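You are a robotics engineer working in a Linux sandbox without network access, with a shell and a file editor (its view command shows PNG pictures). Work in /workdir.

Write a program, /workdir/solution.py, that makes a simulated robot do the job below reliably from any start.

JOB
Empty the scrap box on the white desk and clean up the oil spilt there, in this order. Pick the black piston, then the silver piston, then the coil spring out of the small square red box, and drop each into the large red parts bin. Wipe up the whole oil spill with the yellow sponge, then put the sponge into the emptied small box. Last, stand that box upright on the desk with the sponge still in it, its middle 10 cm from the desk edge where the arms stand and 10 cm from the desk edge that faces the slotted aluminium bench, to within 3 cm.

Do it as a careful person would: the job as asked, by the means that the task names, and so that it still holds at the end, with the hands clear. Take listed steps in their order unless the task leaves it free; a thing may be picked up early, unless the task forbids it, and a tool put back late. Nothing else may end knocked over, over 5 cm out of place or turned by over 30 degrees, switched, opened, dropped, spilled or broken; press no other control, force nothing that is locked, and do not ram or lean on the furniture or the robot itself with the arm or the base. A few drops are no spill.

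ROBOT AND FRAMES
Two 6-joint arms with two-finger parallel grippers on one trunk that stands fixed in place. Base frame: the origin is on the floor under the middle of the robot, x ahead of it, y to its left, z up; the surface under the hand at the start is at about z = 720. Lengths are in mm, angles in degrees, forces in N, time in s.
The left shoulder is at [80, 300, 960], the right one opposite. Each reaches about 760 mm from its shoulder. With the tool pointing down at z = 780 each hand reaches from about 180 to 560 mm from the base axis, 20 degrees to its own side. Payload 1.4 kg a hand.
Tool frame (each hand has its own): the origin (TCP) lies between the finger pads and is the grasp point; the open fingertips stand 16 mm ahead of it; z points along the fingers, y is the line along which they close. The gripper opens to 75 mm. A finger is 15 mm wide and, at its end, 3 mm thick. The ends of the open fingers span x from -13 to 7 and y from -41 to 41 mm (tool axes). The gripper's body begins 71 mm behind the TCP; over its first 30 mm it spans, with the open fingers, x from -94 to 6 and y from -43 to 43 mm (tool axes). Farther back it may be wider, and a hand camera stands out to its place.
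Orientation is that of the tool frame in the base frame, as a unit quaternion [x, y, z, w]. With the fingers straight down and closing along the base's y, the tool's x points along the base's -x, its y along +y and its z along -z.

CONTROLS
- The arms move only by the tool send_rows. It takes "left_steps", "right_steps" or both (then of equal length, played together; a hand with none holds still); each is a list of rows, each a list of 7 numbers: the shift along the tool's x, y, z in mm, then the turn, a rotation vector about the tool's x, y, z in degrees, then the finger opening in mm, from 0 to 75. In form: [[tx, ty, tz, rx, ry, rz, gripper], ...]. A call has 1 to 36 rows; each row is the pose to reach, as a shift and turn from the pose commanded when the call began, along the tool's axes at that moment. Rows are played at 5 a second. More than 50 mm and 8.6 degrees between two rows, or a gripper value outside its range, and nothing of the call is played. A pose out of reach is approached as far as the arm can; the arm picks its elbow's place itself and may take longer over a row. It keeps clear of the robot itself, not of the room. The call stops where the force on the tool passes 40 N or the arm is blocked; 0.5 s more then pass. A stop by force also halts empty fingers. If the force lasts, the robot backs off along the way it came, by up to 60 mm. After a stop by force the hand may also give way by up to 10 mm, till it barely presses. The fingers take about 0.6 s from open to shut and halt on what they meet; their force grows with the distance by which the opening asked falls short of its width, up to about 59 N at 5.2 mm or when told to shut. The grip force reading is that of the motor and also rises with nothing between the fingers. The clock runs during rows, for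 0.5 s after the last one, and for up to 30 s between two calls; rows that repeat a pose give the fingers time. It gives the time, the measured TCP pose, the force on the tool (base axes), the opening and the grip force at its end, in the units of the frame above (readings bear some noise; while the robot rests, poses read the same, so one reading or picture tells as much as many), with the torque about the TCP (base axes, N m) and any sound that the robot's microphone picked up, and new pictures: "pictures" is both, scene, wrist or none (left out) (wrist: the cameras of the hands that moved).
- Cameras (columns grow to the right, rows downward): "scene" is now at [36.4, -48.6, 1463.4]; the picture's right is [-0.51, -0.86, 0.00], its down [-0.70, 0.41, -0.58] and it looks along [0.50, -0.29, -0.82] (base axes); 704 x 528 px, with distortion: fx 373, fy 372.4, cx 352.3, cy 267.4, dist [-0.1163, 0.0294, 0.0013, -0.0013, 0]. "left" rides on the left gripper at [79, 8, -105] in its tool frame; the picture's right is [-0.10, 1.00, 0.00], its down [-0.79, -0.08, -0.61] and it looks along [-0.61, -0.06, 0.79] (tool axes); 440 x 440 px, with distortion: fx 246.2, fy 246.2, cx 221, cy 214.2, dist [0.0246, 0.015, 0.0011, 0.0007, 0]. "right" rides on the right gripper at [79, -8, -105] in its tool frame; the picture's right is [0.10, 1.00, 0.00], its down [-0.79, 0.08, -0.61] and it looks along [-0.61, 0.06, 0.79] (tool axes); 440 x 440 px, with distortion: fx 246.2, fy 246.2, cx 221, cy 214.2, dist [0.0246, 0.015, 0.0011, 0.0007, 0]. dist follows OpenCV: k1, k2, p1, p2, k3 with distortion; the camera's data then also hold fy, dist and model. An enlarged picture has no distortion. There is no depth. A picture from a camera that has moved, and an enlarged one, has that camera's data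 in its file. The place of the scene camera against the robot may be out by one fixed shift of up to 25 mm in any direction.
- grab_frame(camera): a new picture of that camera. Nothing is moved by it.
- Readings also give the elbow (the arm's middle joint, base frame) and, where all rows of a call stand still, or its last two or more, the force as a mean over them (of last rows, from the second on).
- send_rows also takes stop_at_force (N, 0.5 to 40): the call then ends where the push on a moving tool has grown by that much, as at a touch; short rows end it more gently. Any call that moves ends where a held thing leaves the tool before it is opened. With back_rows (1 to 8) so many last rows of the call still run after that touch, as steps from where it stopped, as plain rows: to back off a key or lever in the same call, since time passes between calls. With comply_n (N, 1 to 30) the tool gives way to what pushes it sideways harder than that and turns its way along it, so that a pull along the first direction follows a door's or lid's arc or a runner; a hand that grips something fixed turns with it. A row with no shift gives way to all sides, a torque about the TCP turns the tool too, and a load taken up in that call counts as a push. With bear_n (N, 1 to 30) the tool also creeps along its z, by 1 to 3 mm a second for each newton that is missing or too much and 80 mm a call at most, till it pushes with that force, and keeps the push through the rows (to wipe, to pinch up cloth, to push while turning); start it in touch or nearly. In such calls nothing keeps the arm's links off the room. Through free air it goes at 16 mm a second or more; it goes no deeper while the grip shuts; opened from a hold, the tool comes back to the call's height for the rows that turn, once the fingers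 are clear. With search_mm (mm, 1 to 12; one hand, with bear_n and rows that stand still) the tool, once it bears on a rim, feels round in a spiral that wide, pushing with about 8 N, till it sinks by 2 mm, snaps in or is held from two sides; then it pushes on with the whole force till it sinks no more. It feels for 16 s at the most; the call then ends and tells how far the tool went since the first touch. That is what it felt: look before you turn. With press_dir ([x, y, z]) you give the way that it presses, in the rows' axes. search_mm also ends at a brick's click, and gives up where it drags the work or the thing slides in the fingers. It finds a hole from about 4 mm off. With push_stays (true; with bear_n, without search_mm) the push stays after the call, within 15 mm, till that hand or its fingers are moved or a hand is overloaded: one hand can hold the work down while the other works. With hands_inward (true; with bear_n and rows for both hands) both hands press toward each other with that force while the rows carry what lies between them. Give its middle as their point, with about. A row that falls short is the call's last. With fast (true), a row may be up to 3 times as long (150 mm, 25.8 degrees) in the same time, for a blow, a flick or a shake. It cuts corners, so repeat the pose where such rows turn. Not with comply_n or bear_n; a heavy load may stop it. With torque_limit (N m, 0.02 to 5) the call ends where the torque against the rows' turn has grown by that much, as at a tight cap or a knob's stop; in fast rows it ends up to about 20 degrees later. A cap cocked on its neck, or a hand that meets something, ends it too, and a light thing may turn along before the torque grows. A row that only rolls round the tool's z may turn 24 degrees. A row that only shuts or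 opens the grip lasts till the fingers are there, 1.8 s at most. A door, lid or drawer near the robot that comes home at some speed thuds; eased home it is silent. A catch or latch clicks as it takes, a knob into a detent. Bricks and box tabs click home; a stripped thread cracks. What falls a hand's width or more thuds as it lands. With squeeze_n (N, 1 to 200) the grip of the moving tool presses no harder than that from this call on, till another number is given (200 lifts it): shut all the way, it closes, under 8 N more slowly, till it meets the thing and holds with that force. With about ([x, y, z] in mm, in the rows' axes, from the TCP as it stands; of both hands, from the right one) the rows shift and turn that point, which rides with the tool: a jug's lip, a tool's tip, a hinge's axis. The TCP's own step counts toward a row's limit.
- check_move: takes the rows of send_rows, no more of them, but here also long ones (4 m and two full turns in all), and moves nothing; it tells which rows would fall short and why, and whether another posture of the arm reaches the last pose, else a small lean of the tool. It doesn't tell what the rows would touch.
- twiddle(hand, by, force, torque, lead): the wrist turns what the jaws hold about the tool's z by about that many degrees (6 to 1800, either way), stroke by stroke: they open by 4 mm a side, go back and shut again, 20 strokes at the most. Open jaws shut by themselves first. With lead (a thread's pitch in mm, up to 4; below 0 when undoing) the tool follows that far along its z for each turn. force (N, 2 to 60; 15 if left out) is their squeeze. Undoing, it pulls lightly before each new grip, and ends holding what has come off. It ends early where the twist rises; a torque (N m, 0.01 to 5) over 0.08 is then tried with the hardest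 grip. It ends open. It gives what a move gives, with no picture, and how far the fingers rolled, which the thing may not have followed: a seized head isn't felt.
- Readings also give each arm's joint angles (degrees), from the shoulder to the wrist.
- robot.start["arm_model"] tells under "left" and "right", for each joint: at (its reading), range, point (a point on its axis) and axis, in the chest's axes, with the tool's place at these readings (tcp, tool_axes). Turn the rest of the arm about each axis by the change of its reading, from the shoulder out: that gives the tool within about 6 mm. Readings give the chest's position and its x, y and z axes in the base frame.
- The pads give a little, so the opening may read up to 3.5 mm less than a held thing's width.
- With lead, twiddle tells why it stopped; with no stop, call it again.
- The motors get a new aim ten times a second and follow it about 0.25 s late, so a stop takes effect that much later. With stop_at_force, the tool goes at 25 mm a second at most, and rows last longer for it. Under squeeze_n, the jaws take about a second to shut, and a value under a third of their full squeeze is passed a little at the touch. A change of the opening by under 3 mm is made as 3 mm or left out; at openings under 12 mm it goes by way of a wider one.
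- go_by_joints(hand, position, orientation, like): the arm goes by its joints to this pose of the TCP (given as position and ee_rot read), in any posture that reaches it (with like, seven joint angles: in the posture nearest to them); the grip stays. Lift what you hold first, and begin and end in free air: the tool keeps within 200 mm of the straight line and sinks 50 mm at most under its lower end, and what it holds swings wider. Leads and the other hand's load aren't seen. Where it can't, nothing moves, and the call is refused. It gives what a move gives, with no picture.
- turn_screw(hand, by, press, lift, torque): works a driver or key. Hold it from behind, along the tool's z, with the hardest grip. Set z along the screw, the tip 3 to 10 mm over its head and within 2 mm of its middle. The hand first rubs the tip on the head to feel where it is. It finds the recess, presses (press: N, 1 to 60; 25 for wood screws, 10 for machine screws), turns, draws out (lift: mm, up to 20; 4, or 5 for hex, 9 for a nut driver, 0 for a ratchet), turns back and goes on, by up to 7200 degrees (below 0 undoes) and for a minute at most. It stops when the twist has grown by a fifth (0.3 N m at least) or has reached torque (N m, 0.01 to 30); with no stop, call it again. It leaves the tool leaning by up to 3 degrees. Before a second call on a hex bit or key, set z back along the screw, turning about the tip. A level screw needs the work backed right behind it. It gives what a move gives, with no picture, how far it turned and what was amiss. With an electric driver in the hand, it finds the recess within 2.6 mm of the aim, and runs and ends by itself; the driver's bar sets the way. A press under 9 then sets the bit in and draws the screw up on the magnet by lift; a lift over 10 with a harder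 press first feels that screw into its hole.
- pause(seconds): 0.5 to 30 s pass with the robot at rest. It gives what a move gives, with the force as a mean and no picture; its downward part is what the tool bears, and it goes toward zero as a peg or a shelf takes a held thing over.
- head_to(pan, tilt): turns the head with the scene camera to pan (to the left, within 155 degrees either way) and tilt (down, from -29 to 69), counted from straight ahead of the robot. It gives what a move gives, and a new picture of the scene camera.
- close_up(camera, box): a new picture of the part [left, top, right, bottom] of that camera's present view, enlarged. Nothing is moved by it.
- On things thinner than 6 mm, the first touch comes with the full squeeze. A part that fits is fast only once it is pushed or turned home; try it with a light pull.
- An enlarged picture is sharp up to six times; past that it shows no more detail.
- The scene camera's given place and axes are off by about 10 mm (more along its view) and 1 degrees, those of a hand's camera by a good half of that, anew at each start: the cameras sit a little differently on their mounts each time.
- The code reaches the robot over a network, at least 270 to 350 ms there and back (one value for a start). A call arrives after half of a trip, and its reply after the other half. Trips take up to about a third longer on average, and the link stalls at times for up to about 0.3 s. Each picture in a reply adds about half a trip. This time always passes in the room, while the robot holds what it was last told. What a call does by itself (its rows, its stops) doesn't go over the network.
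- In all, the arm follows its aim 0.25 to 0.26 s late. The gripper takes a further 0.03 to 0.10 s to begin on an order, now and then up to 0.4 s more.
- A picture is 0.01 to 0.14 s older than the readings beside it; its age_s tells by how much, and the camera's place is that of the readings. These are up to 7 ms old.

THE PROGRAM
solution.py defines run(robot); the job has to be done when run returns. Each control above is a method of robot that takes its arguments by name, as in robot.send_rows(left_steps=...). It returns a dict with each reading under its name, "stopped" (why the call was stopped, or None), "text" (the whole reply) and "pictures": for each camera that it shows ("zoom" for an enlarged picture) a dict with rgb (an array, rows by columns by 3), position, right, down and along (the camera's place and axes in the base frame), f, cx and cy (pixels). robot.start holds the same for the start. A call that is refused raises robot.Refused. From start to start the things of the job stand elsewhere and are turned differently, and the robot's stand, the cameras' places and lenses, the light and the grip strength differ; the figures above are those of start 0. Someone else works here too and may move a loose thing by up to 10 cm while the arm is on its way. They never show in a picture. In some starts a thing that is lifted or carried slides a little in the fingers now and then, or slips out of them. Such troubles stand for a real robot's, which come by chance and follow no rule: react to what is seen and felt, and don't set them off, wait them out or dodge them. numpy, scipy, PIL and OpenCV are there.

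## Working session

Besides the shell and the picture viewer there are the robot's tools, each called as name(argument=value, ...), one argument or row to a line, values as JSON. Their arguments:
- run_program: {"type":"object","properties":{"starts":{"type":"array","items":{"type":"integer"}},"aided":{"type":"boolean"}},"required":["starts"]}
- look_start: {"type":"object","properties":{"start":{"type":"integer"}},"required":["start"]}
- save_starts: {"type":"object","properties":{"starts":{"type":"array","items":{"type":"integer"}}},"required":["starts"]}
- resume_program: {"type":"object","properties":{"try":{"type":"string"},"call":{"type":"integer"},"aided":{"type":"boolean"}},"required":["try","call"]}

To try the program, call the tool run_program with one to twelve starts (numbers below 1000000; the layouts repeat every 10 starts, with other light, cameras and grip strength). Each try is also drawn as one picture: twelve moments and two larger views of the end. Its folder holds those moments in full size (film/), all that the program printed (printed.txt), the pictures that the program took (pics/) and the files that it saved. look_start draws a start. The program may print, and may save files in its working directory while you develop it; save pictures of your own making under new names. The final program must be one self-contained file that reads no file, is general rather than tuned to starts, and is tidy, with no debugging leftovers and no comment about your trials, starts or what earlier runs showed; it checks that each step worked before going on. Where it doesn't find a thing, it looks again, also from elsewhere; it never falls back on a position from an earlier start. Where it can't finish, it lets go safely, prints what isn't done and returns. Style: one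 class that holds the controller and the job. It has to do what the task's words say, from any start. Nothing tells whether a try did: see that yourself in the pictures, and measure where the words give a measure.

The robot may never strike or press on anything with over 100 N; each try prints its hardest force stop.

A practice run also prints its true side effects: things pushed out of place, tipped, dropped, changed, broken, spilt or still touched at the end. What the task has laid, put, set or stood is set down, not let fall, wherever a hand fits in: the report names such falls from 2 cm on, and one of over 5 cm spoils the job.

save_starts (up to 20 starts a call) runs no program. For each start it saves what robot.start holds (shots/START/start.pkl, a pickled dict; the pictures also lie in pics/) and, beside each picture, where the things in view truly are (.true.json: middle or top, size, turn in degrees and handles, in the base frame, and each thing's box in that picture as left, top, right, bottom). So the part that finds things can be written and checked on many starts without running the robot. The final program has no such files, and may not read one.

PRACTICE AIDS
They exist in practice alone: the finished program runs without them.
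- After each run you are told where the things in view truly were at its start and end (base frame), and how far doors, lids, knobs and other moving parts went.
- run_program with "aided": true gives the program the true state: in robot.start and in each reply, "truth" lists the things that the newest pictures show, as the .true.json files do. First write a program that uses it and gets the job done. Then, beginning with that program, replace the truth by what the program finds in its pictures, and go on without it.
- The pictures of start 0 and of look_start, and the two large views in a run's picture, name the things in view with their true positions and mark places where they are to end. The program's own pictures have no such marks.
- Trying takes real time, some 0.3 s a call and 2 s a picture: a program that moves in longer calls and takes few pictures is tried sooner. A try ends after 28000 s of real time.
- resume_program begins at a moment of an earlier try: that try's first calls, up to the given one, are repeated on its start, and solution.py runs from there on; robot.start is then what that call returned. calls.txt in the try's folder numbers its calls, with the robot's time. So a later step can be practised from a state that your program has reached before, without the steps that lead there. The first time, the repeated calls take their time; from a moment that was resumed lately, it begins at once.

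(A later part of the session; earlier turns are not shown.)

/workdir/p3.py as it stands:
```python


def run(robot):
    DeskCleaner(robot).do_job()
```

run_program(
  starts=[190,191,192,193,194,195,196,197,198,199,200,201],
)

```text
start 190: the program ran to its end; ended at 378 s after 156 calls; force stops 0; side effects: none; picture: runs/032_start190/film.png
truly, at the start (base frame, mm): large piston middle [439.0, -233.0, 735.0], turned 163.0 degrees; parts bin middle [630.0, -118.0, 784.0], turned 93.0 degrees; small piston middle [398.0, -255.0, 735.0], turned 163.0 degrees; coil spring middle [429.0, -265.0, 732.0], turned 163.0 degrees; sponge middle [320.0, -170.0, 731.0]; reject box middle [419.0, -244.0, 740.0], turned 163.0 degrees; white desk top [520.0, -150.0, 720.0], turned -180.0 degrees; space bar middle [551.0, -520.0, 744.0], slid to -0.0 (shut 0.0, open 2.0); network cable middle [535.0, -78.0, 727.0]; hex bolt middle [612.0, -143.0, 729.0], turned 102.0 degrees; escape key middle [654.0, -403.0, 744.0], slid to -0.0 (shut 0.0, open 2.0); hex bolt middle [609.0, -93.0, 730.0], turned 169.0 degrees; hex bolt middle [655.0, -141.0, 729.0], turned -32.0 degrees; laptop middle [569.0, -545.0, 736.0], turned -93.0 degrees; hex bolt middle [652.0, -91.0, 730.0], turned 35.0 degrees; hex bolt middle [696.0, -139.0, 729.0], turned -166.0 degrees
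truly, at the end (base frame, mm): parts bin middle [630.0, -118.0, 784.0], turned 93.0 degrees; coil spring middle [614.0, -118.0, 733.0], turned -99.0 degrees; sponge middle [362.0, -72.0, 735.0]; reject box middle [364.0, -71.0, 740.0], turned 156.0 degrees; white desk top [520.0, -150.0, 720.0], turned -180.0 degrees; cap pusher middle [655.0, 417.0, 840.0], slid to 0.0 (shut 0.0, open 74.0); space bar middle [551.0, -520.0, 744.0], slid to -0.0 (shut 0.0, open 2.0); sticky note middle [476.0, -659.0, 744.0], turned -89.0 degrees; laptop middle [569.0, -545.0, 736.0], turned -93.0 degrees; large piston middle [788.0, 268.0, 828.0], turned -180.0 degrees; small piston middle [788.0, 242.0, 828.0], turned -180.0 degrees; escape key middle [654.0, -403.0, 744.0], slid to -0.0 (shut 0.0, open 2.0); large piston middle [814.0, 268.0, 828.0], turned -180.0 degrees; small piston middle [814.0, 242.0, 828.0], turned -180.0 degrees; enter key middle [585.0, -649.0, 744.0], slid to -0.0 (shut 0.0, open 2.0); network cable middle [535.0, -78.0, 727.0]
truly, parts that move: space bar slides from 0 (shut) to 2 (open) mm: -0 at the start, -0 to -0 on the way, -0 at the end; escape key slides from 0 (shut) to 2 (open) mm: -0 at the start, -0 to -0 on the way, -0 at the end; cap pusher slides from 0 (shut) to 74 (open) mm: 0 at the start, 0 to 0 on the way, 0 at the end; enter key slides from 0 (shut) to 2 (open) mm: -0 at the start, -0 to -0 on the way, -0 at the end; laptop lid turns from 0 (shut) to 130 (open) degrees: 112 at the start, 112 to 112 on the way, 112 at the end
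The job is done.

start 191: the program ran to its end; ended at 335 s after 135 calls; force stops 0; side effects: none; picture: runs/032_start191/film.png
truly, at the start (base frame, mm): large piston middle [332.0, -252.0, 735.0], turned 78.0 degrees; parts bin middle [645.0, -135.0, 782.0], turned 74.0 degrees; small piston middle [307.0, -213.0, 735.0], turned 77.0 degrees; coil spring middle [300.0, -245.0, 732.0], turned 78.0 degrees; sponge middle [320.0, -120.0, 731.0]; reject box middle [320.0, -233.0, 740.0], turned 78.0 degrees; white desk top [520.0, -100.0, 720.0], turned -180.0 degrees; space bar middle [551.0, -470.0, 744.0], slid to -0.0 (shut 0.0, open 2.0); escape key middle [654.0, -353.0, 744.0], slid to -0.0 (shut 0.0, open 2.0); laptop middle [569.0, -495.0, 736.0], turned -93.0 degrees; hex bolt middle [661.0, -166.0, 728.0], turned -51.0 degrees; network cable middle [536.0, -28.0, 727.0]; hex bolt middle [633.0, -106.0, 728.0], turned 150.0 degrees; sticky note middle [476.0, -609.0, 744.0], turned -89.0 degrees; hex bolt middle [674.0, -117.0, 728.0], turned 16.0 degrees; hex bolt middle [700.0, -177.0, 728.0], turned 175.0 degrees
truly, at the end (base frame, mm): large piston middle [746.0, -122.0, 731.0], turned 154.0 degrees; parts bin middle [645.0, -135.0, 782.0], turned 74.0 degrees; small piston middle [708.0, -92.0, 730.0], turned -110.0 degrees; coil spring middle [695.0, -140.0, 732.0], turned 28.0 degrees; sponge middle [362.0, -10.0, 735.0]; reject box middle [362.0, -11.0, 740.0], turned 72.0 degrees; white desk top [520.0, -100.0, 720.0], turned -180.0 degrees; space bar middle [551.0, -470.0, 744.0], slid to -0.0 (shut 0.0, open 2.0); sticky note middle [476.0, -609.0, 744.0], turned -89.0 degrees; laptop middle [569.0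, -495.0, 736.0], turned -93.0 degrees; network cable middle [536.0, -28.0, 727.0]; small piston middle [788.0, 292.0, 828.0], turned -180.0 degrees; large piston middle [788.0, 318.0, 828.0], turned -180.0 degrees; enter key middle [585.0, -599.0, 744.0], slid to -0.0 (shut 0.0, open 2.0); escape key middle [654.0, -353.0, 744.0], slid to -0.0 (shut 0.0, open 2.0); small piston middle [814.0, 292.0, 828.0], turned -180.0 degrees
truly, parts that move: space bar slides from 0 (shut) to 2 (open) mm: -0 at the start, -0 to -0 on the way, -0 at the end; escape key slides from 0 (shut) to 2 (open) mm: -0 at the start, -0 to -0 on the way, -0 at the end; enter key slides from 0 (shut) to 2 (open) mm: -0 at the start, -0 to -0 on the way, -0 at the end; laptop lid turns from 0 (shut) to 130 (open) degrees: 112 at the start, 112 to 112 on the way, 112 at the end
The job is done.

start 192: the program ran to its end; ended at 420 s after 167 calls; force stops 0; side effects: none; picture: runs/032_start192/film.png
truly, at the start (base frame, mm): large piston middle [436.0, -215.0, 735.0], turned -144.0 degrees; parts bin middle [640.0, -61.0, 783.0], turned 22.0 degrees; small piston middle [429.0, -261.0, 735.0], turned -144.0 degrees; coil spring middle [456.0, -241.0, 732.0], turned -144.0 degrees; sponge middle [370.0, -170.0, 731.0]; reject box middle [433.0, -237.0, 740.0], turned -144.0 degrees; white desk top [570.0, -150.0, 720.0], turned 180.0 degrees; hex bolt middle [639.0, 5.0, 729.0], turned -128.0 degrees; large piston middle [838.0, 268.0, 828.0], turned 180.0 degrees; small piston middle [838.0, 242.0, 828.0], turned 180.0 degrees; network cable middle [587.0, -77.0, 727.0]; hex bolt middle [655.0, -34.0, 729.0], turned 99.0 degrees
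truly, at the end (base frame, mm): large piston middle [696.0, -55.0, 731.0], turned -102.0 degrees; parts bin middle [640.0, -61.0, 783.0], turned 22.0 degrees; small piston middle [679.0, -58.0, 731.0], turned 37.0 degrees; coil spring middle [665.0, 30.0, 732.0], turned 19.0 degrees; sponge middle [411.0, -74.0, 735.0]; reject box middle [411.0, -72.0, 740.0], turned -145.0 degrees; white desk top [570.0, -150.0, 720.0], turned 180.0 degrees; narrow-bore barrel middle [430.0, 614.0, 816.0], turned 79.0 degrees; wide-bore barrel middle [486.0, 614.0, 816.0], turned 42.0 degrees; barrel tray middle [430.0, 670.0, 805.0], turned 180.0 degrees; space bar middle [601.0, -520.0, 744.0], slid to -0.0 (shut 0.0, open 2.0); sticky note middle [525.0, -659.0, 744.0], turned -89.0 degrees; hex bolt middle [639.0, 5.0, 728.0], turned -128.0 degrees; laptop middle [619.0, -545.0, 736.0], turned -93.0 degrees; large piston middle [838.0, 268.0, 828.0], turned 180.0 degrees; small piston middle [838.0, 242.0, 828.0], turned 180.0 degrees
truly, parts that move: space bar slides from 0 (shut) to 2 (open) mm: -0 at the start, -0 to -0 on the way, -0 at the end; escape key slides from 0 (shut) to 2 (open) mm: -0 at the start, -0 to -0 on the way, -0 at the end; enter key slides from 0 (shut) to 2 (open) mm: -0 at the start, -0 to -0 on the way, -0 at the end; laptop lid turns from 0 (shut) to 130 (open) degrees: 112 at the start, 112 to 112 on the way, 112 at the end
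The job is done.

start 193: the program ran to its end; ended at 415 s after 167 calls; force stops 0; side effects: none; picture: runs/032_start193/film.png
truly, at the start (base frame, mm): large piston middle [509.0, -269.0, 735.0], turned -102.0 degrees; parts bin middle [762.0, -130.0, 782.0], turned 14.0 degrees; small piston middle [534.0, -308.0, 735.0], turned -102.0 degrees; coil spring middle [541.0, -276.0, 732.0], turned -102.0 degrees; sponge middle [420.0, -220.0, 731.0]; reject box middle [521.0, -288.0, 740.0], turned -102.0 degrees; white desk top [620.0, -200.0, 720.0], turned -180.0 degrees; network cable middle [636.0, -128.0, 727.0]; barrel tray middle [480.0, 620.0, 805.0], turned -180.0 degrees; cap pusher middle [755.0, 367.0, 840.0], slid to 0.0 (shut 0.0, open 74.0); space bar middle [651.0, -570.0, 744.0], slid to -0.0 (shut 0.0, open 2.0); laptop middle [669.0, -595.0, 736.0], turned -93.0 degrees
truly, at the end (base frame, mm): parts bin middle [762.0, -130.0, 782.0], turned 14.0 degrees; sponge middle [464.0, -118.0, 735.0]; reject box middle [462.0, -119.0, 740.0], turned -97.0 degrees; white desk top [620.0, -200.0, 720.0], turned -180.0 degrees; barrel tray middle [480.0, 620.0, 805.0], turned -180.0 degrees; cap pusher middle [755.0, 367.0, 840.0], slid to 0.0 (shut 0.0, open 74.0); space bar middle [651.0, -570.0, 744.0], slid to -0.0 (shut 0.0, open 2.0)
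truly, parts that move: cap pusher slides from 0 (shut) to 74 (open) mm: 0 at the start, 0 to 0 on the way, 0 at the end; space bar slides from 0 (shut) to 2 (open) mm: -0 at the start, -0 to -0 on the way, -0 at the end; escape key slides from 0 (shut) to 2 (open) mm: -0 at the start, -0 to -0 on the way, -0 at the end; enter key slides from 0 (shut) to 2 (open) mm: -0 at the start, -0 to -0 on the way, -0 at the end; laptop lid turns from 0 (shut) to 130 (open) degrees: 112 at the start, 112 to 112 on the way, 112 at the end
The job is done.

start 194: the program ran to its end; ended at 362 s after 142 calls; force stops 0; side effects: none; picture: runs/032_start194/film.png
truly, at the start (base frame, mm): large piston middle [348.0, -223.0, 735.0], turned -173.0 degrees; parts bin middle [622.0, -133.0, 784.0], turned -141.0 degrees; small piston middle [319.0, -260.0, 735.0], turned -173.0 degrees; coil spring middle [352.0, -256.0, 732.0], turned -173.0 degrees; sponge middle [320.0, -170.0, 731.0]; reject box middle [334.0, -241.0, 740.0], turned -173.0 degrees; white desk top [520.0, -150.0, 720.0], turned 180.0 degrees; wide-bore barrel middle [324.0, 614.0, 816.0], turned 116.0 degrees; narrow-bore barrel middle [380.0, 614.0, 816.0], turned 79.0 degrees; wide-bore barrel middle [436.0, 614.0, 816.0], turned 42.0 degrees; cap pusher middle [655.0, 417.0, 840.0], slid to 0.0 (shut 0.0, open 74.0); barrel tray middle [380.0, 670.0, 805.0], turned 180.0 degrees; network cable middle [536.0, -78.0, 727.0]
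truly, at the end (base frame, mm): large piston middle [695.0, -152.0, 732.0], turned 49.0 degrees; parts bin middle [622.0, -133.0, 784.0], turned -141.0 degrees; small piston middle [711.0, -194.0, 730.0], turned -52.0 degrees; coil spring middle [676.0, -139.0, 733.0], turned 168.0 degrees; sponge middle [361.0, -69.0, 735.0]; reject box middle [361.0, -66.0, 740.0], turned -172.0 degrees; white desk top [520.0, -150.0, 720.0], turned 180.0 degrees; space bar middle [551.0, -520.0, 744.0], slid to -0.0 (shut 0.0, open 2.0); sticky note middle [475.0, -659.0, 744.0], turned -89.0 degrees; laptop middle [569.0, -545.0, 736.0], turned -93.0 degrees; wide-bore barrel middle [324.0, 614.0, 816.0], turned 116.0 degrees; narrow-bore barrel middle [380.0, 614.0, 816.0], turned 79.0 degrees; wide-bore barrel middle [436.0, 614.0, 816.0], turned 42.0 degrees; escape key middle [654.0, -404.0, 744.0], slid to -0.0 (shut 0.0, open 2.0); cap pusher middle [655.0, 417.0, 840.0], slid to 0.0 (shut 0.0, open 74.0); enter key middle [584.0, -650.0, 744.0], slid to -0.0 (shut 0.0, open 2.0)
truly, parts that move: cap pusher slides from 0 (shut) to 74 (open) mm: 0 at the start, 0 to 0 on the way, 0 at the end; space bar slides from 0 (shut) to 2 (open) mm: -0 at the start, -0 to -0 on the way, -0 at the end; escape key slides from 0 (shut) to 2 (open) mm: -0 at the start, -0 to -0 on the way, -0 at the end; enter key slides from 0 (shut) to 2 (open) mm: -0 at the start, -0 to -0 on the way, -0 at the end; laptop lid turns from 0 (shut) to 130 (open) degrees: 112 at the start, 112 to 112 on the way, 112 at the end
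The job is done.

start 195: the program ran to its end; ended at 343 s after 144 calls; force stops 0; side effects: none; picture: runs/032_start195/film.png
truly, at the start (base frame, mm): large piston middle [484.0, -317.0, 735.0], turned 98.0 degrees; parts bin middle [757.0, -109.0, 782.0], turned 166.0 degrees; small piston middle [447.0, -288.0, 735.0], turned 98.0 degrees; coil spring middle [451.0, -321.0, 732.0], turned 98.0 degrees; sponge middle [420.0, -220.0, 731.0]; reject box middle [466.0, -303.0, 740.0], turned 98.0 degrees; white desk top [620.0, -200.0, 720.0], turned -180.0 degrees; air shut-off valve middle [203.0, 545.0, 911.0], turned to 90.0 degrees (shut 0.0, open 90.0); wide-bore barrel middle [424.0, 564.0, 816.0], turned 116.0 degrees; narrow-bore barrel middle [480.0, 564.0, 816.0], turned 79.0 degrees; wide-bore barrel middle [424.0, 620.0, 816.0], turned 5.0 degrees; wide-bore barrel middle [536.0, 564.0, 816.0], turned 42.0 degrees; narrow-bore barrel middle [480.0, 620.0, 816.0], turned -32.0 degrees; barrel tray middle [480.0, 620.0, 805.0], turned -180.0 degrees; wide-bore barrel middle [424.0, 676.0, 816.0], turned -106.0 degrees
truly, at the end (base frame, mm): parts bin middle [757.0, -109.0, 782.0], turned 166.0 degrees; sponge middle [464.0, -131.0, 745.0]; reject box middle [460.0, -119.0, 740.0], turned 101.0 degrees; white desk top [620.0, -200.0, 720.0], turned -180.0 degrees; wide-bore barrel middle [424.0, 564.0, 816.0], turned 116.0 degrees; narrow-bore barrel middle [480.0, 564.0, 816.0], turned 79.0 degrees; wide-bore barrel middle [424.0, 620.0, 816.0], turned 5.0 degrees; wide-bore barrel middle [536.0, 564.0, 816.0], turned 42.0 degrees; narrow-bore barrel middle [480.0, 620.0, 816.0], turned -32.0 degrees; barrel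 tray middle [480.0, 620.0, 805.0], turned -180.0 degrees; space bar middle [651.0, -570.0, 744.0], slid to -0.0 (shut 0.0, open 2.0)
truly, parts that move: air shut-off valve turns from 0 (shut) to 90 (open) degrees: 90 at the start, 90 to 90 on the way, 90 at the end; space bar slides from 0 (shut) to 2 (open) mm: -0 at the start, -0 to -0 on the way, -0 at the end; escape key slides from 0 (shut) to 2 (open) mm: -0 at the start, -0 to -0 on the way, -0 at the end; enter key slides from 0 (shut) to 2 (open) mm: -0 at the start, -0 to -0 on the way, -0 at the end
The job is done.

start 196: the program ran to its end; ended at 351 s after 143 calls; force stops 0; side effects: none; picture: runs/032_start196/film.png
truly, at the start (base frame, mm): large piston middle [488.0, -324.0, 735.0], turned 127.0 degrees; parts bin middle [693.0, -255.0, 782.0], turned 1.0 degrees; small piston middle [442.0, -317.0, 735.0], turned 126.0 degrees; coil spring middle [462.0, -344.0, 732.0], turned 126.0 degrees; sponge middle [370.0, -220.0, 731.0]; reject box middle [466.0, -321.0, 740.0], turned 127.0 degrees; white desk top [570.0, -200.0, 720.0], turned -180.0 degrees; wide-bore barrel middle [374.0, 564.0, 816.0], turned 116.0 degrees; narrow-bore barrel middle [430.0, 564.0, 816.0], turned 79.0 degrees; wide-bore barrel middle [486.0, 564.0, 816.0], turned 42.0 degrees; narrow-bore barrel middle [430.0, 620.0, 816.0], turned -32.0 degrees; barrel tray middle [430.0, 620.0, 805.0], turned -180.0 degrees; wide-bore barrel middle [486.0, 620.0, 816.0], turned -69.0 degrees; cap pusher middle [705.0, 367.0, 840.0], slid to 0.0 (shut 0.0, open 74.0)
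truly, at the end (base frame, mm): large piston middle [729.0, -244.0, 735.0], turned -45.0 degrees; parts bin middle [693.0, -255.0, 782.0], turned 1.0 degrees; sponge middle [412.0, -115.0, 735.0]; reject box middle [407.0, -106.0, 740.0], turned 118.0 degrees; white desk top [570.0, -200.0, 720.0], turned -180.0 degrees; wide-bore barrel middle [374.0, 564.0, 816.0], turned 116.0 degrees; narrow-bore barrel middle [430.0, 564.0, 816.0], turned 79.0 degrees; wide-bore barrel middle [486.0, 564.0, 816.0], turned 42.0 degrees; space bar middle [601.0, -570.0, 744.0], slid to -0.0 (shut 0.0, open 2.0); narrow-bore barrel middle [430.0, 620.0, 816.0], turned -32.0 degrees; barrel tray middle [430.0, 620.0, 805.0], turned -180.0 degrees; sticky note middle [526.0, -709.0, 744.0], turned -89.0 degrees; wide-bore barrel middle [486.0, 620.0, 816.0], turned -69.0 degrees; laptop middle [619.0, -595.0, 736.0], turned -93.0 degrees; cap pusher middle [705.0, 367.0, 840.0], slid to 0.0 (shut 0.0, open 74.0)
truly, parts that move: cap pusher slides from 0 (shut) to 74 (open) mm: 0 at the start, 0 to 0 on the way, 0 at the end; space bar slides from 0 (shut) to 2 (open) mm: -0 at the start, -0 to -0 on the way, -0 at the end; escape key slides from 0 (shut) to 2 (open) mm: -0 at the start, -0 to -0 on the way, -0 at the end; enter key slides from 0 (shut) to 2 (open) mm: -0 at the start, -0 to -0 on the way, -0 at the end; laptop lid turns from 0 (shut) to 130 (open) degrees: 112 at the start, 112 to 112 on the way, 112 at the end
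The job is done.

start 197: the program ran to its end; ended at 341 s after 138 calls; force stops 0; side effects: none; picture: runs/032_start197/film.png
truly, at the start (base frame, mm): large piston middle [326.0, -243.0, 735.0], turned 74.0 degrees; parts bin middle [654.0, -112.0, 782.0], turned -8.0 degrees; small piston middle [303.0, -202.0, 735.0], turned 74.0 degrees; coil spring middle [294.0, -234.0, 732.0], turned 74.0 degrees; sponge middle [320.0, -120.0, 731.0]; reject box middle [315.0, -223.0, 740.0], turned 74.0 degrees; white desk top [520.0, -100.0, 720.0], turned -180.0 degrees; space bar middle [551.0, -470.0, 744.0], slid to -0.0 (shut 0.0, open 2.0); escape key middle [654.0, -353.0, 744.0], slid to -0.0 (shut 0.0, open 2.0); laptop middle [569.0, -495.0, 736.0], turned -93.0 degrees; hex bolt middle [669.0, -180.0, 728.0], turned 160.0 degrees; network cable middle [536.0, -28.0, 727.0]; sticky note middle [476.0, -609.0, 744.0], turned -89.0 degrees; enter key middle [585.0, -599.0, 744.0], slid to -0.0 (shut 0.0, open 2.0); small piston middle [788.0, 292.0, 828.0], turned -180.0 degrees; large piston middle [788.0, 318.0, 828.0], turned -180.0 degrees
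truly, at the end (base frame, mm): large piston middle [721.0, -50.0, 731.0], turned -139.0 degrees; parts bin middle [654.0, -112.0, 782.0], turned -8.0 degrees; small piston middle [718.0, -78.0, 730.0], turned 86.0 degrees; coil spring middle [700.0, -103.0, 732.0], turned 177.0 degrees; sponge middle [358.0, -26.0, 735.0]; reject box middle [359.0, -16.0, 740.0], turned 76.0 degrees; white desk top [520.0, -100.0, 720.0], turned -180.0 degrees; space bar middle [551.0, -470.0, 744.0], slid to -0.0 (shut 0.0, open 2.0); sticky note middle [476.0, -609.0, 744.0], turned -89.0 degrees; laptop middle [569.0, -495.0, 736.0], turned -93.0 degrees; network cable middle [536.0, -28.0, 727.0]; small piston middle [788.0, 292.0, 828.0], turned -180.0 degrees; large piston middle [788.0, 318.0, 828.0], turned -180.0 degrees; enter key middle [585.0, -599.0, 744.0], slid to -0.0 (shut 0.0, open 2.0); escape key middle [654.0, -353.0, 744.0], slid to -0.0 (shut 0.0, open 2.0); small piston middle [814.0, 292.0, 828.0], turned -180.0 degrees
truly, parts that move: space bar slides from 0 (shut) to 2 (open) mm: -0 at the start, -0 to -0 on the way, -0 at the end; escape key slides from 0 (shut) to 2 (open) mm: -0 at the start, -0 to -0 on the way, -0 at the end; enter key slides from 0 (shut) to 2 (open) mm: -0 at the start, -0 to -0 on the way, -0 at the end; laptop lid turns from 0 (shut) to 130 (open) degrees: 112 at the start, 112 to 112 on the way, 112 at the end
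The job is done.

start 198: the program ran to its end; ended at 360 s after 153 calls; force stops 0; side effects: none; picture: runs/032_start198/film.png
truly, at the start (base frame, mm): large piston middle [445.0, -304.0, 735.0], turned 81.0 degrees; parts bin middle [743.0, -130.0, 782.0], turned 147.0 degrees; small piston middle [418.0, -266.0, 735.0], turned 81.0 degrees; coil spring middle [413.0, -299.0, 732.0], turned 81.0 degrees; sponge middle [420.0, -170.0, 731.0]; reject box middle [432.0, -286.0, 740.0], turned 81.0 degrees; white desk top [620.0, -150.0, 720.0], turned -180.0 degrees; space bar middle [651.0, -520.0, 744.0], slid to -0.0 (shut 0.0, open 2.0); network cable middle [636.0, -78.0, 727.0]; cap pusher middle [755.0, 417.0, 840.0], slid to 0.0 (shut 0.0, open 74.0); escape key middle [754.0, -403.0, 744.0], slid to -0.0 (shut 0.0, open 2.0); laptop middle [669.0, -545.0, 736.0], turned -93.0 degrees; sticky note middle [576.0, -659.0, 744.0], turned -89.0 degrees
truly, at the end (base frame, mm): large piston middle [756.0, -199.0, 731.0], turned 180.0 degrees; parts bin middle [743.0, -130.0, 782.0], turned 147.0 degrees; sponge middle [463.0, -73.0, 735.0]; reject box middle [462.0, -75.0, 740.0], turned 73.0 degrees; white desk top [620.0, -150.0, 720.0], turned -180.0 degrees; cap pusher middle [755.0, 417.0, 840.0], slid to 0.0 (shut 0.0, open 74.0); space bar middle [651.0, -520.0, 744.0], slid to -0.0 (shut 0.0, open 2.0); sticky note middle [576.0, -659.0, 744.0], turned -89.0 degrees
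truly, parts that move: space bar slides from 0 (shut) to 2 (open) mm: -0 at the start, -0 to -0 on the way, -0 at the end; cap pusher slides from 0 (shut) to 74 (open) mm: 0 at the start, 0 to 0 on the way, 0 at the end; escape key slides from 0 (shut) to 2 (open) mm: -0 at the start, -0 to -0 on the way, -0 at the end; enter key slides from 0 (shut) to 2 (open) mm: -0 at the start, -0 to -0 on the way, -0 at the end; laptop lid turns from 0 (shut) to 130 (open) degrees: 112 at the start, 112 to 112 on the way, 112 at the end
The job is done.

start 199: the program ran to its end; ended at 347 s after 142 calls; force stops 0; side effects: none; picture: runs/032_start199/film.png
truly, at the start (base frame, mm): large piston middle [310.0, -360.0, 735.0], turned -41.0 degrees; parts bin middle [635.0, -175.0, 782.0], turned 139.0 degrees; small piston middle [357.0, -358.0, 735.0], turned -42.0 degrees; coil spring middle [332.0, -336.0, 732.0], turned -41.0 degrees; sponge middle [320.0, -220.0, 731.0]; reject box middle [333.0, -359.0, 740.0], turned -41.0 degrees; white desk top [520.0, -200.0, 720.0], turned -180.0 degrees; wide-bore barrel middle [324.0, 564.0, 816.0], turned 116.0 degrees; narrow-bore barrel middle [380.0, 564.0, 816.0], turned 79.0 degrees; wide-bore barrel middle [436.0, 564.0, 816.0], turned 42.0 degrees; narrow-bore barrel middle [380.0, 620.0, 816.0], turned -32.0 degrees; barrel tray middle [380.0, 620.0, 805.0], turned -180.0 degrees; cap pusher middle [655.0, 367.0, 840.0], slid to 0.0 (shut 0.0, open 74.0); wide-bore barrel middle [436.0, 620.0, 816.0], turned -69.0 degrees
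truly, at the end (base frame, mm): parts bin middle [635.0, -175.0, 782.0], turned 139.0 degrees; coil spring middle [633.0, -267.0, 732.0], turned -49.0 degrees; sponge middle [355.0, -124.0, 735.0]; reject box middle [355.0, -124.0, 740.0], turned -43.0 degrees; white desk top [520.0, -200.0, 720.0], turned -180.0 degrees; wide-bore barrel middle [324.0, 564.0, 816.0], turned 116.0 degrees; narrow-bore barrel middle [380.0, 564.0, 816.0], turned 79.0 degrees; space bar middle [551.0, -570.0, 744.0], slid to -0.0 (shut 0.0, open 2.0); wide-bore barrel middle [436.0, 564.0, 816.0], turned 42.0 degrees; narrow-bore barrel middle [380.0, 620.0, 816.0], turned -32.0 degrees; barrel tray middle [380.0, 620.0, 805.0], turned -180.0 degrees; laptop middle [569.0, -595.0, 736.0], turned -93.0 degrees; sticky note middle [476.0, -709.0, 744.0], turned -89.0 degrees; cap pusher middle [655.0, 367.0, 840.0], slid to 0.0 (shut 0.0, open 74.0); wide-bore barrel middle [436.0, 620.0, 816.0], turned -69.0 degrees; escape key middle [654.0, -453.0, 744.0], slid to -0.0 (shut 0.0, open 2.0)
truly, parts that move: cap pusher slides from 0 (shut) to 74 (open) mm: 0 at the start, 0 to 0 on the way, 0 at the end; space bar slides from 0 (shut) to 2 (open) mm: -0 at the start, -0 to -0 on the way, -0 at the end; escape key slides from 0 (shut) to 2 (open) mm: -0 at the start, -0 to -0 on the way, -0 at the end; enter key slides from 0 (shut) to 2 (open) mm: -0 at the start, -0 to -0 on the way, -0 at the end
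The job is done.

start 200: the program ran to its end; ended at 368 s after 148 calls; force stops 0; side effects: none; picture: runs/032_start200/film.png
truly, at the start (base frame, mm): large piston middle [439.0, -233.0, 735.0], turned 163.0 degrees; parts bin middle [630.0, -118.0, 784.0], turned 93.0 degrees; small piston middle [398.0, -255.0, 735.0], turned 163.0 degrees; coil spring middle [429.0, -265.0, 732.0], turned 163.0 degrees; sponge middle [320.0, -170.0, 731.0]; reject box middle [419.0, -244.0, 740.0], turned 163.0 degrees; white desk top [520.0, -150.0, 720.0], turned -180.0 degrees; cap pusher middle [655.0, 417.0, 840.0], slid to 0.0 (shut 0.0, open 74.0); space bar middle [551.0, -520.0, 744.0], slid to -0.0 (shut 0.0, open 2.0); network cable middle [535.0, -78.0, 727.0]; escape key middle [654.0, -403.0, 744.0], slid to -0.0 (shut 0.0, open 2.0); hex bolt middle [655.0, -141.0, 729.0], turned -32.0 degrees; laptop middle [569.0, -545.0, 736.0], turned -93.0 degrees; hex bolt middle [652.0, -91.0, 730.0], turned 35.0 degrees; hex bolt middle [696.0, -139.0, 729.0], turned -166.0 degrees; barrel tray middle [380.0, 670.0, 805.0], turned -180.0 degrees
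truly, at the end (base frame, mm): parts bin middle [630.0, -118.0, 784.0], turned 93.0 degrees; coil spring middle [611.0, -153.0, 732.0], turned -10.0 degrees; sponge middle [366.0, -67.0, 735.0]; reject box middle [366.0, -69.0, 740.0], turned 157.0 degrees; white desk top [520.0, -150.0, 720.0], turned -180.0 degrees; cap pusher middle [655.0, 417.0, 840.0], slid to 0.0 (shut 0.0, open 74.0); narrow-bore barrel middle [380.0, 614.0, 816.0], turned 79.0 degrees; wide-bore barrel middle [436.0, 614.0, 816.0], turned 42.0 degrees; space bar middle [551.0, -520.0, 744.0], slid to -0.0 (shut 0.0, open 2.0); sticky note middle [476.0, -659.0, 744.0], turned -89.0 degrees; laptop middle [569.0, -545.0, 736.0], turned -93.0 degrees; barrel tray middle [380.0, 670.0, 805.0], turned -180.0 degrees; large piston middle [788.0, 268.0, 828.0], turned -180.0 degrees; small piston middle [788.0, 242.0, 828.0], turned -180.0 degrees; escape key middle [654.0, -403.0, 744.0], slid to -0.0 (shut 0.0, open 2.0); large piston middle [814.0, 268.0, 828.0], turned -180.0 degrees
truly, parts that move: cap pusher slides from 0 (shut) to 74 (open) mm: 0 at the start, 0 to 0 on the way, 0 at the end; space bar slides from 0 (shut) to 2 (open) mm: -0 at the start, -0 to -0 on the way, -0 at the end; escape key slides from 0 (shut) to 2 (open) mm: -0 at the start, -0 to -0 on the way, -0 at the end; air shut-off valve turns from 0 (shut) to 90 (open) degrees: 90 at the start, 90 to 90 on the way, 90 at the end; enter key slides from 0 (shut) to 2 (open) mm: -0 at the start, -0 to -0 on the way, -0 at the end
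The job is done.

start 201: the program ran to its end; ended at 352 s after 145 calls; force stops 0; side effects: none; picture: runs/032_start201/film.png
truly, at the start (base frame, mm): large piston middle [332.0, -252.0, 735.0], turned 78.0 degrees; parts bin middle [645.0, -135.0, 782.0], turned 74.0 degrees; small piston middle [307.0, -213.0, 735.0], turned 77.0 degrees; coil spring middle [300.0, -245.0, 732.0], turned 78.0 degrees; sponge middle [320.0, -120.0, 731.0]; reject box middle [320.0, -233.0, 740.0], turned 78.0 degrees; white desk top [520.0, -100.0, 720.0], turned -180.0 degrees; space bar middle [551.0, -470.0, 744.0], slid to -0.0 (shut 0.0, open 2.0); escape key middle [654.0, -353.0, 744.0], slid to -0.0 (shut 0.0, open 2.0); laptop middle [569.0, -495.0, 736.0], turned -93.0 degrees; hex bolt middle [661.0, -166.0, 728.0], turned -51.0 degrees; network cable middle [536.0, -28.0, 727.0]; hex bolt middle [633.0, -106.0, 728.0], turned 150.0 degrees; sticky note middle [476.0, -609.0, 744.0], turned -89.0 degrees; hex bolt middle [674.0, -117.0, 728.0], turned 16.0 degrees; hex bolt middle [700.0, -177.0, 728.0], turned 175.0 degrees
truly, at the end (base frame, mm): large piston middle [704.0, -128.0, 731.0], turned -57.0 degrees; parts bin middle [645.0, -135.0, 782.0], turned 74.0 degrees; small piston middle [755.0, -116.0, 730.0], turned 12.0 degrees; coil spring middle [668.0, -138.0, 732.0], turned -109.0 degrees; sponge middle [357.0, -16.0, 735.0]; reject box middle [358.0, -13.0, 740.0], turned 72.0 degrees; white desk top [520.0, -100.0, 720.0], turned -180.0 degrees; space bar middle [551.0, -470.0, 744.0], slid to -0.0 (shut 0.0, open 2.0); sticky note middle [476.0, -609.0, 744.0], turned -89.0 degrees; laptop middle [569.0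, -495.0, 736.0], turned -93.0 degrees; network cable middle [536.0, -28.0, 727.0]; small piston middle [788.0, 292.0, 828.0], turned -180.0 degrees; large piston middle [788.0, 318.0, 828.0], turned -180.0 degrees; enter key middle [585.0, -599.0, 744.0], slid to -0.0 (shut 0.0, open 2.0); escape key middle [654.0, -353.0, 744.0], slid to -0.0 (shut 0.0, open 2.0); small piston middle [814.0, 292.0, 828.0], turned -180.0 degrees
truly, parts that move: space bar slides from 0 (shut) to 2 (open) mm: -0 at the start, -0 to -0 on the way, -0 at the end; escape key slides from 0 (shut) to 2 (open) mm: -0 at the start, -0 to -0 on the way, -0 at the end; enter key slides from 0 (shut) to 2 (open) mm: -0 at the start, -0 to -0 on the way, -0 at the end; laptop lid turns from 0 (shut) to 130 (open) degrees: 112 at the start, 112 to 112 on the way, 112 at the end
The job is done.
```

```bash
cd /workdir && ls runs | tail -15 && ls runs/032_start195* && ls runs/032_start195*/pics | tail -20 && cat runs/032_start195*/printed.txt && wc -l p1.py p2.py p3.py
```

```text
031_start186
031_start187
031_start189
032_start190
032_start191
032_start192
032_start193
032_start194
032_start195
032_start196
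032_start197
032_start198
032_start199
032_start200
032_start201
calls.txt
film
film.png
pics
printed.txt
solution.py
147_zoom.json
147_zoom.png
148_zoom.json
148_zoom.png
149_zoom.json
149_zoom.png
151_zoom.json
151_zoom.png
157_zoom.json
157_zoom.png
160_zoom.json
160_zoom.png
162_zoom.json
162_zoom.png
166_zoom.json
166_zoom.png
169_zoom.json
169_zoom.png
179_zoom.json
179_zoom.png
The job is done.
  459 p1.py
  921 p2.py
    4 p3.py
 1384 total
```

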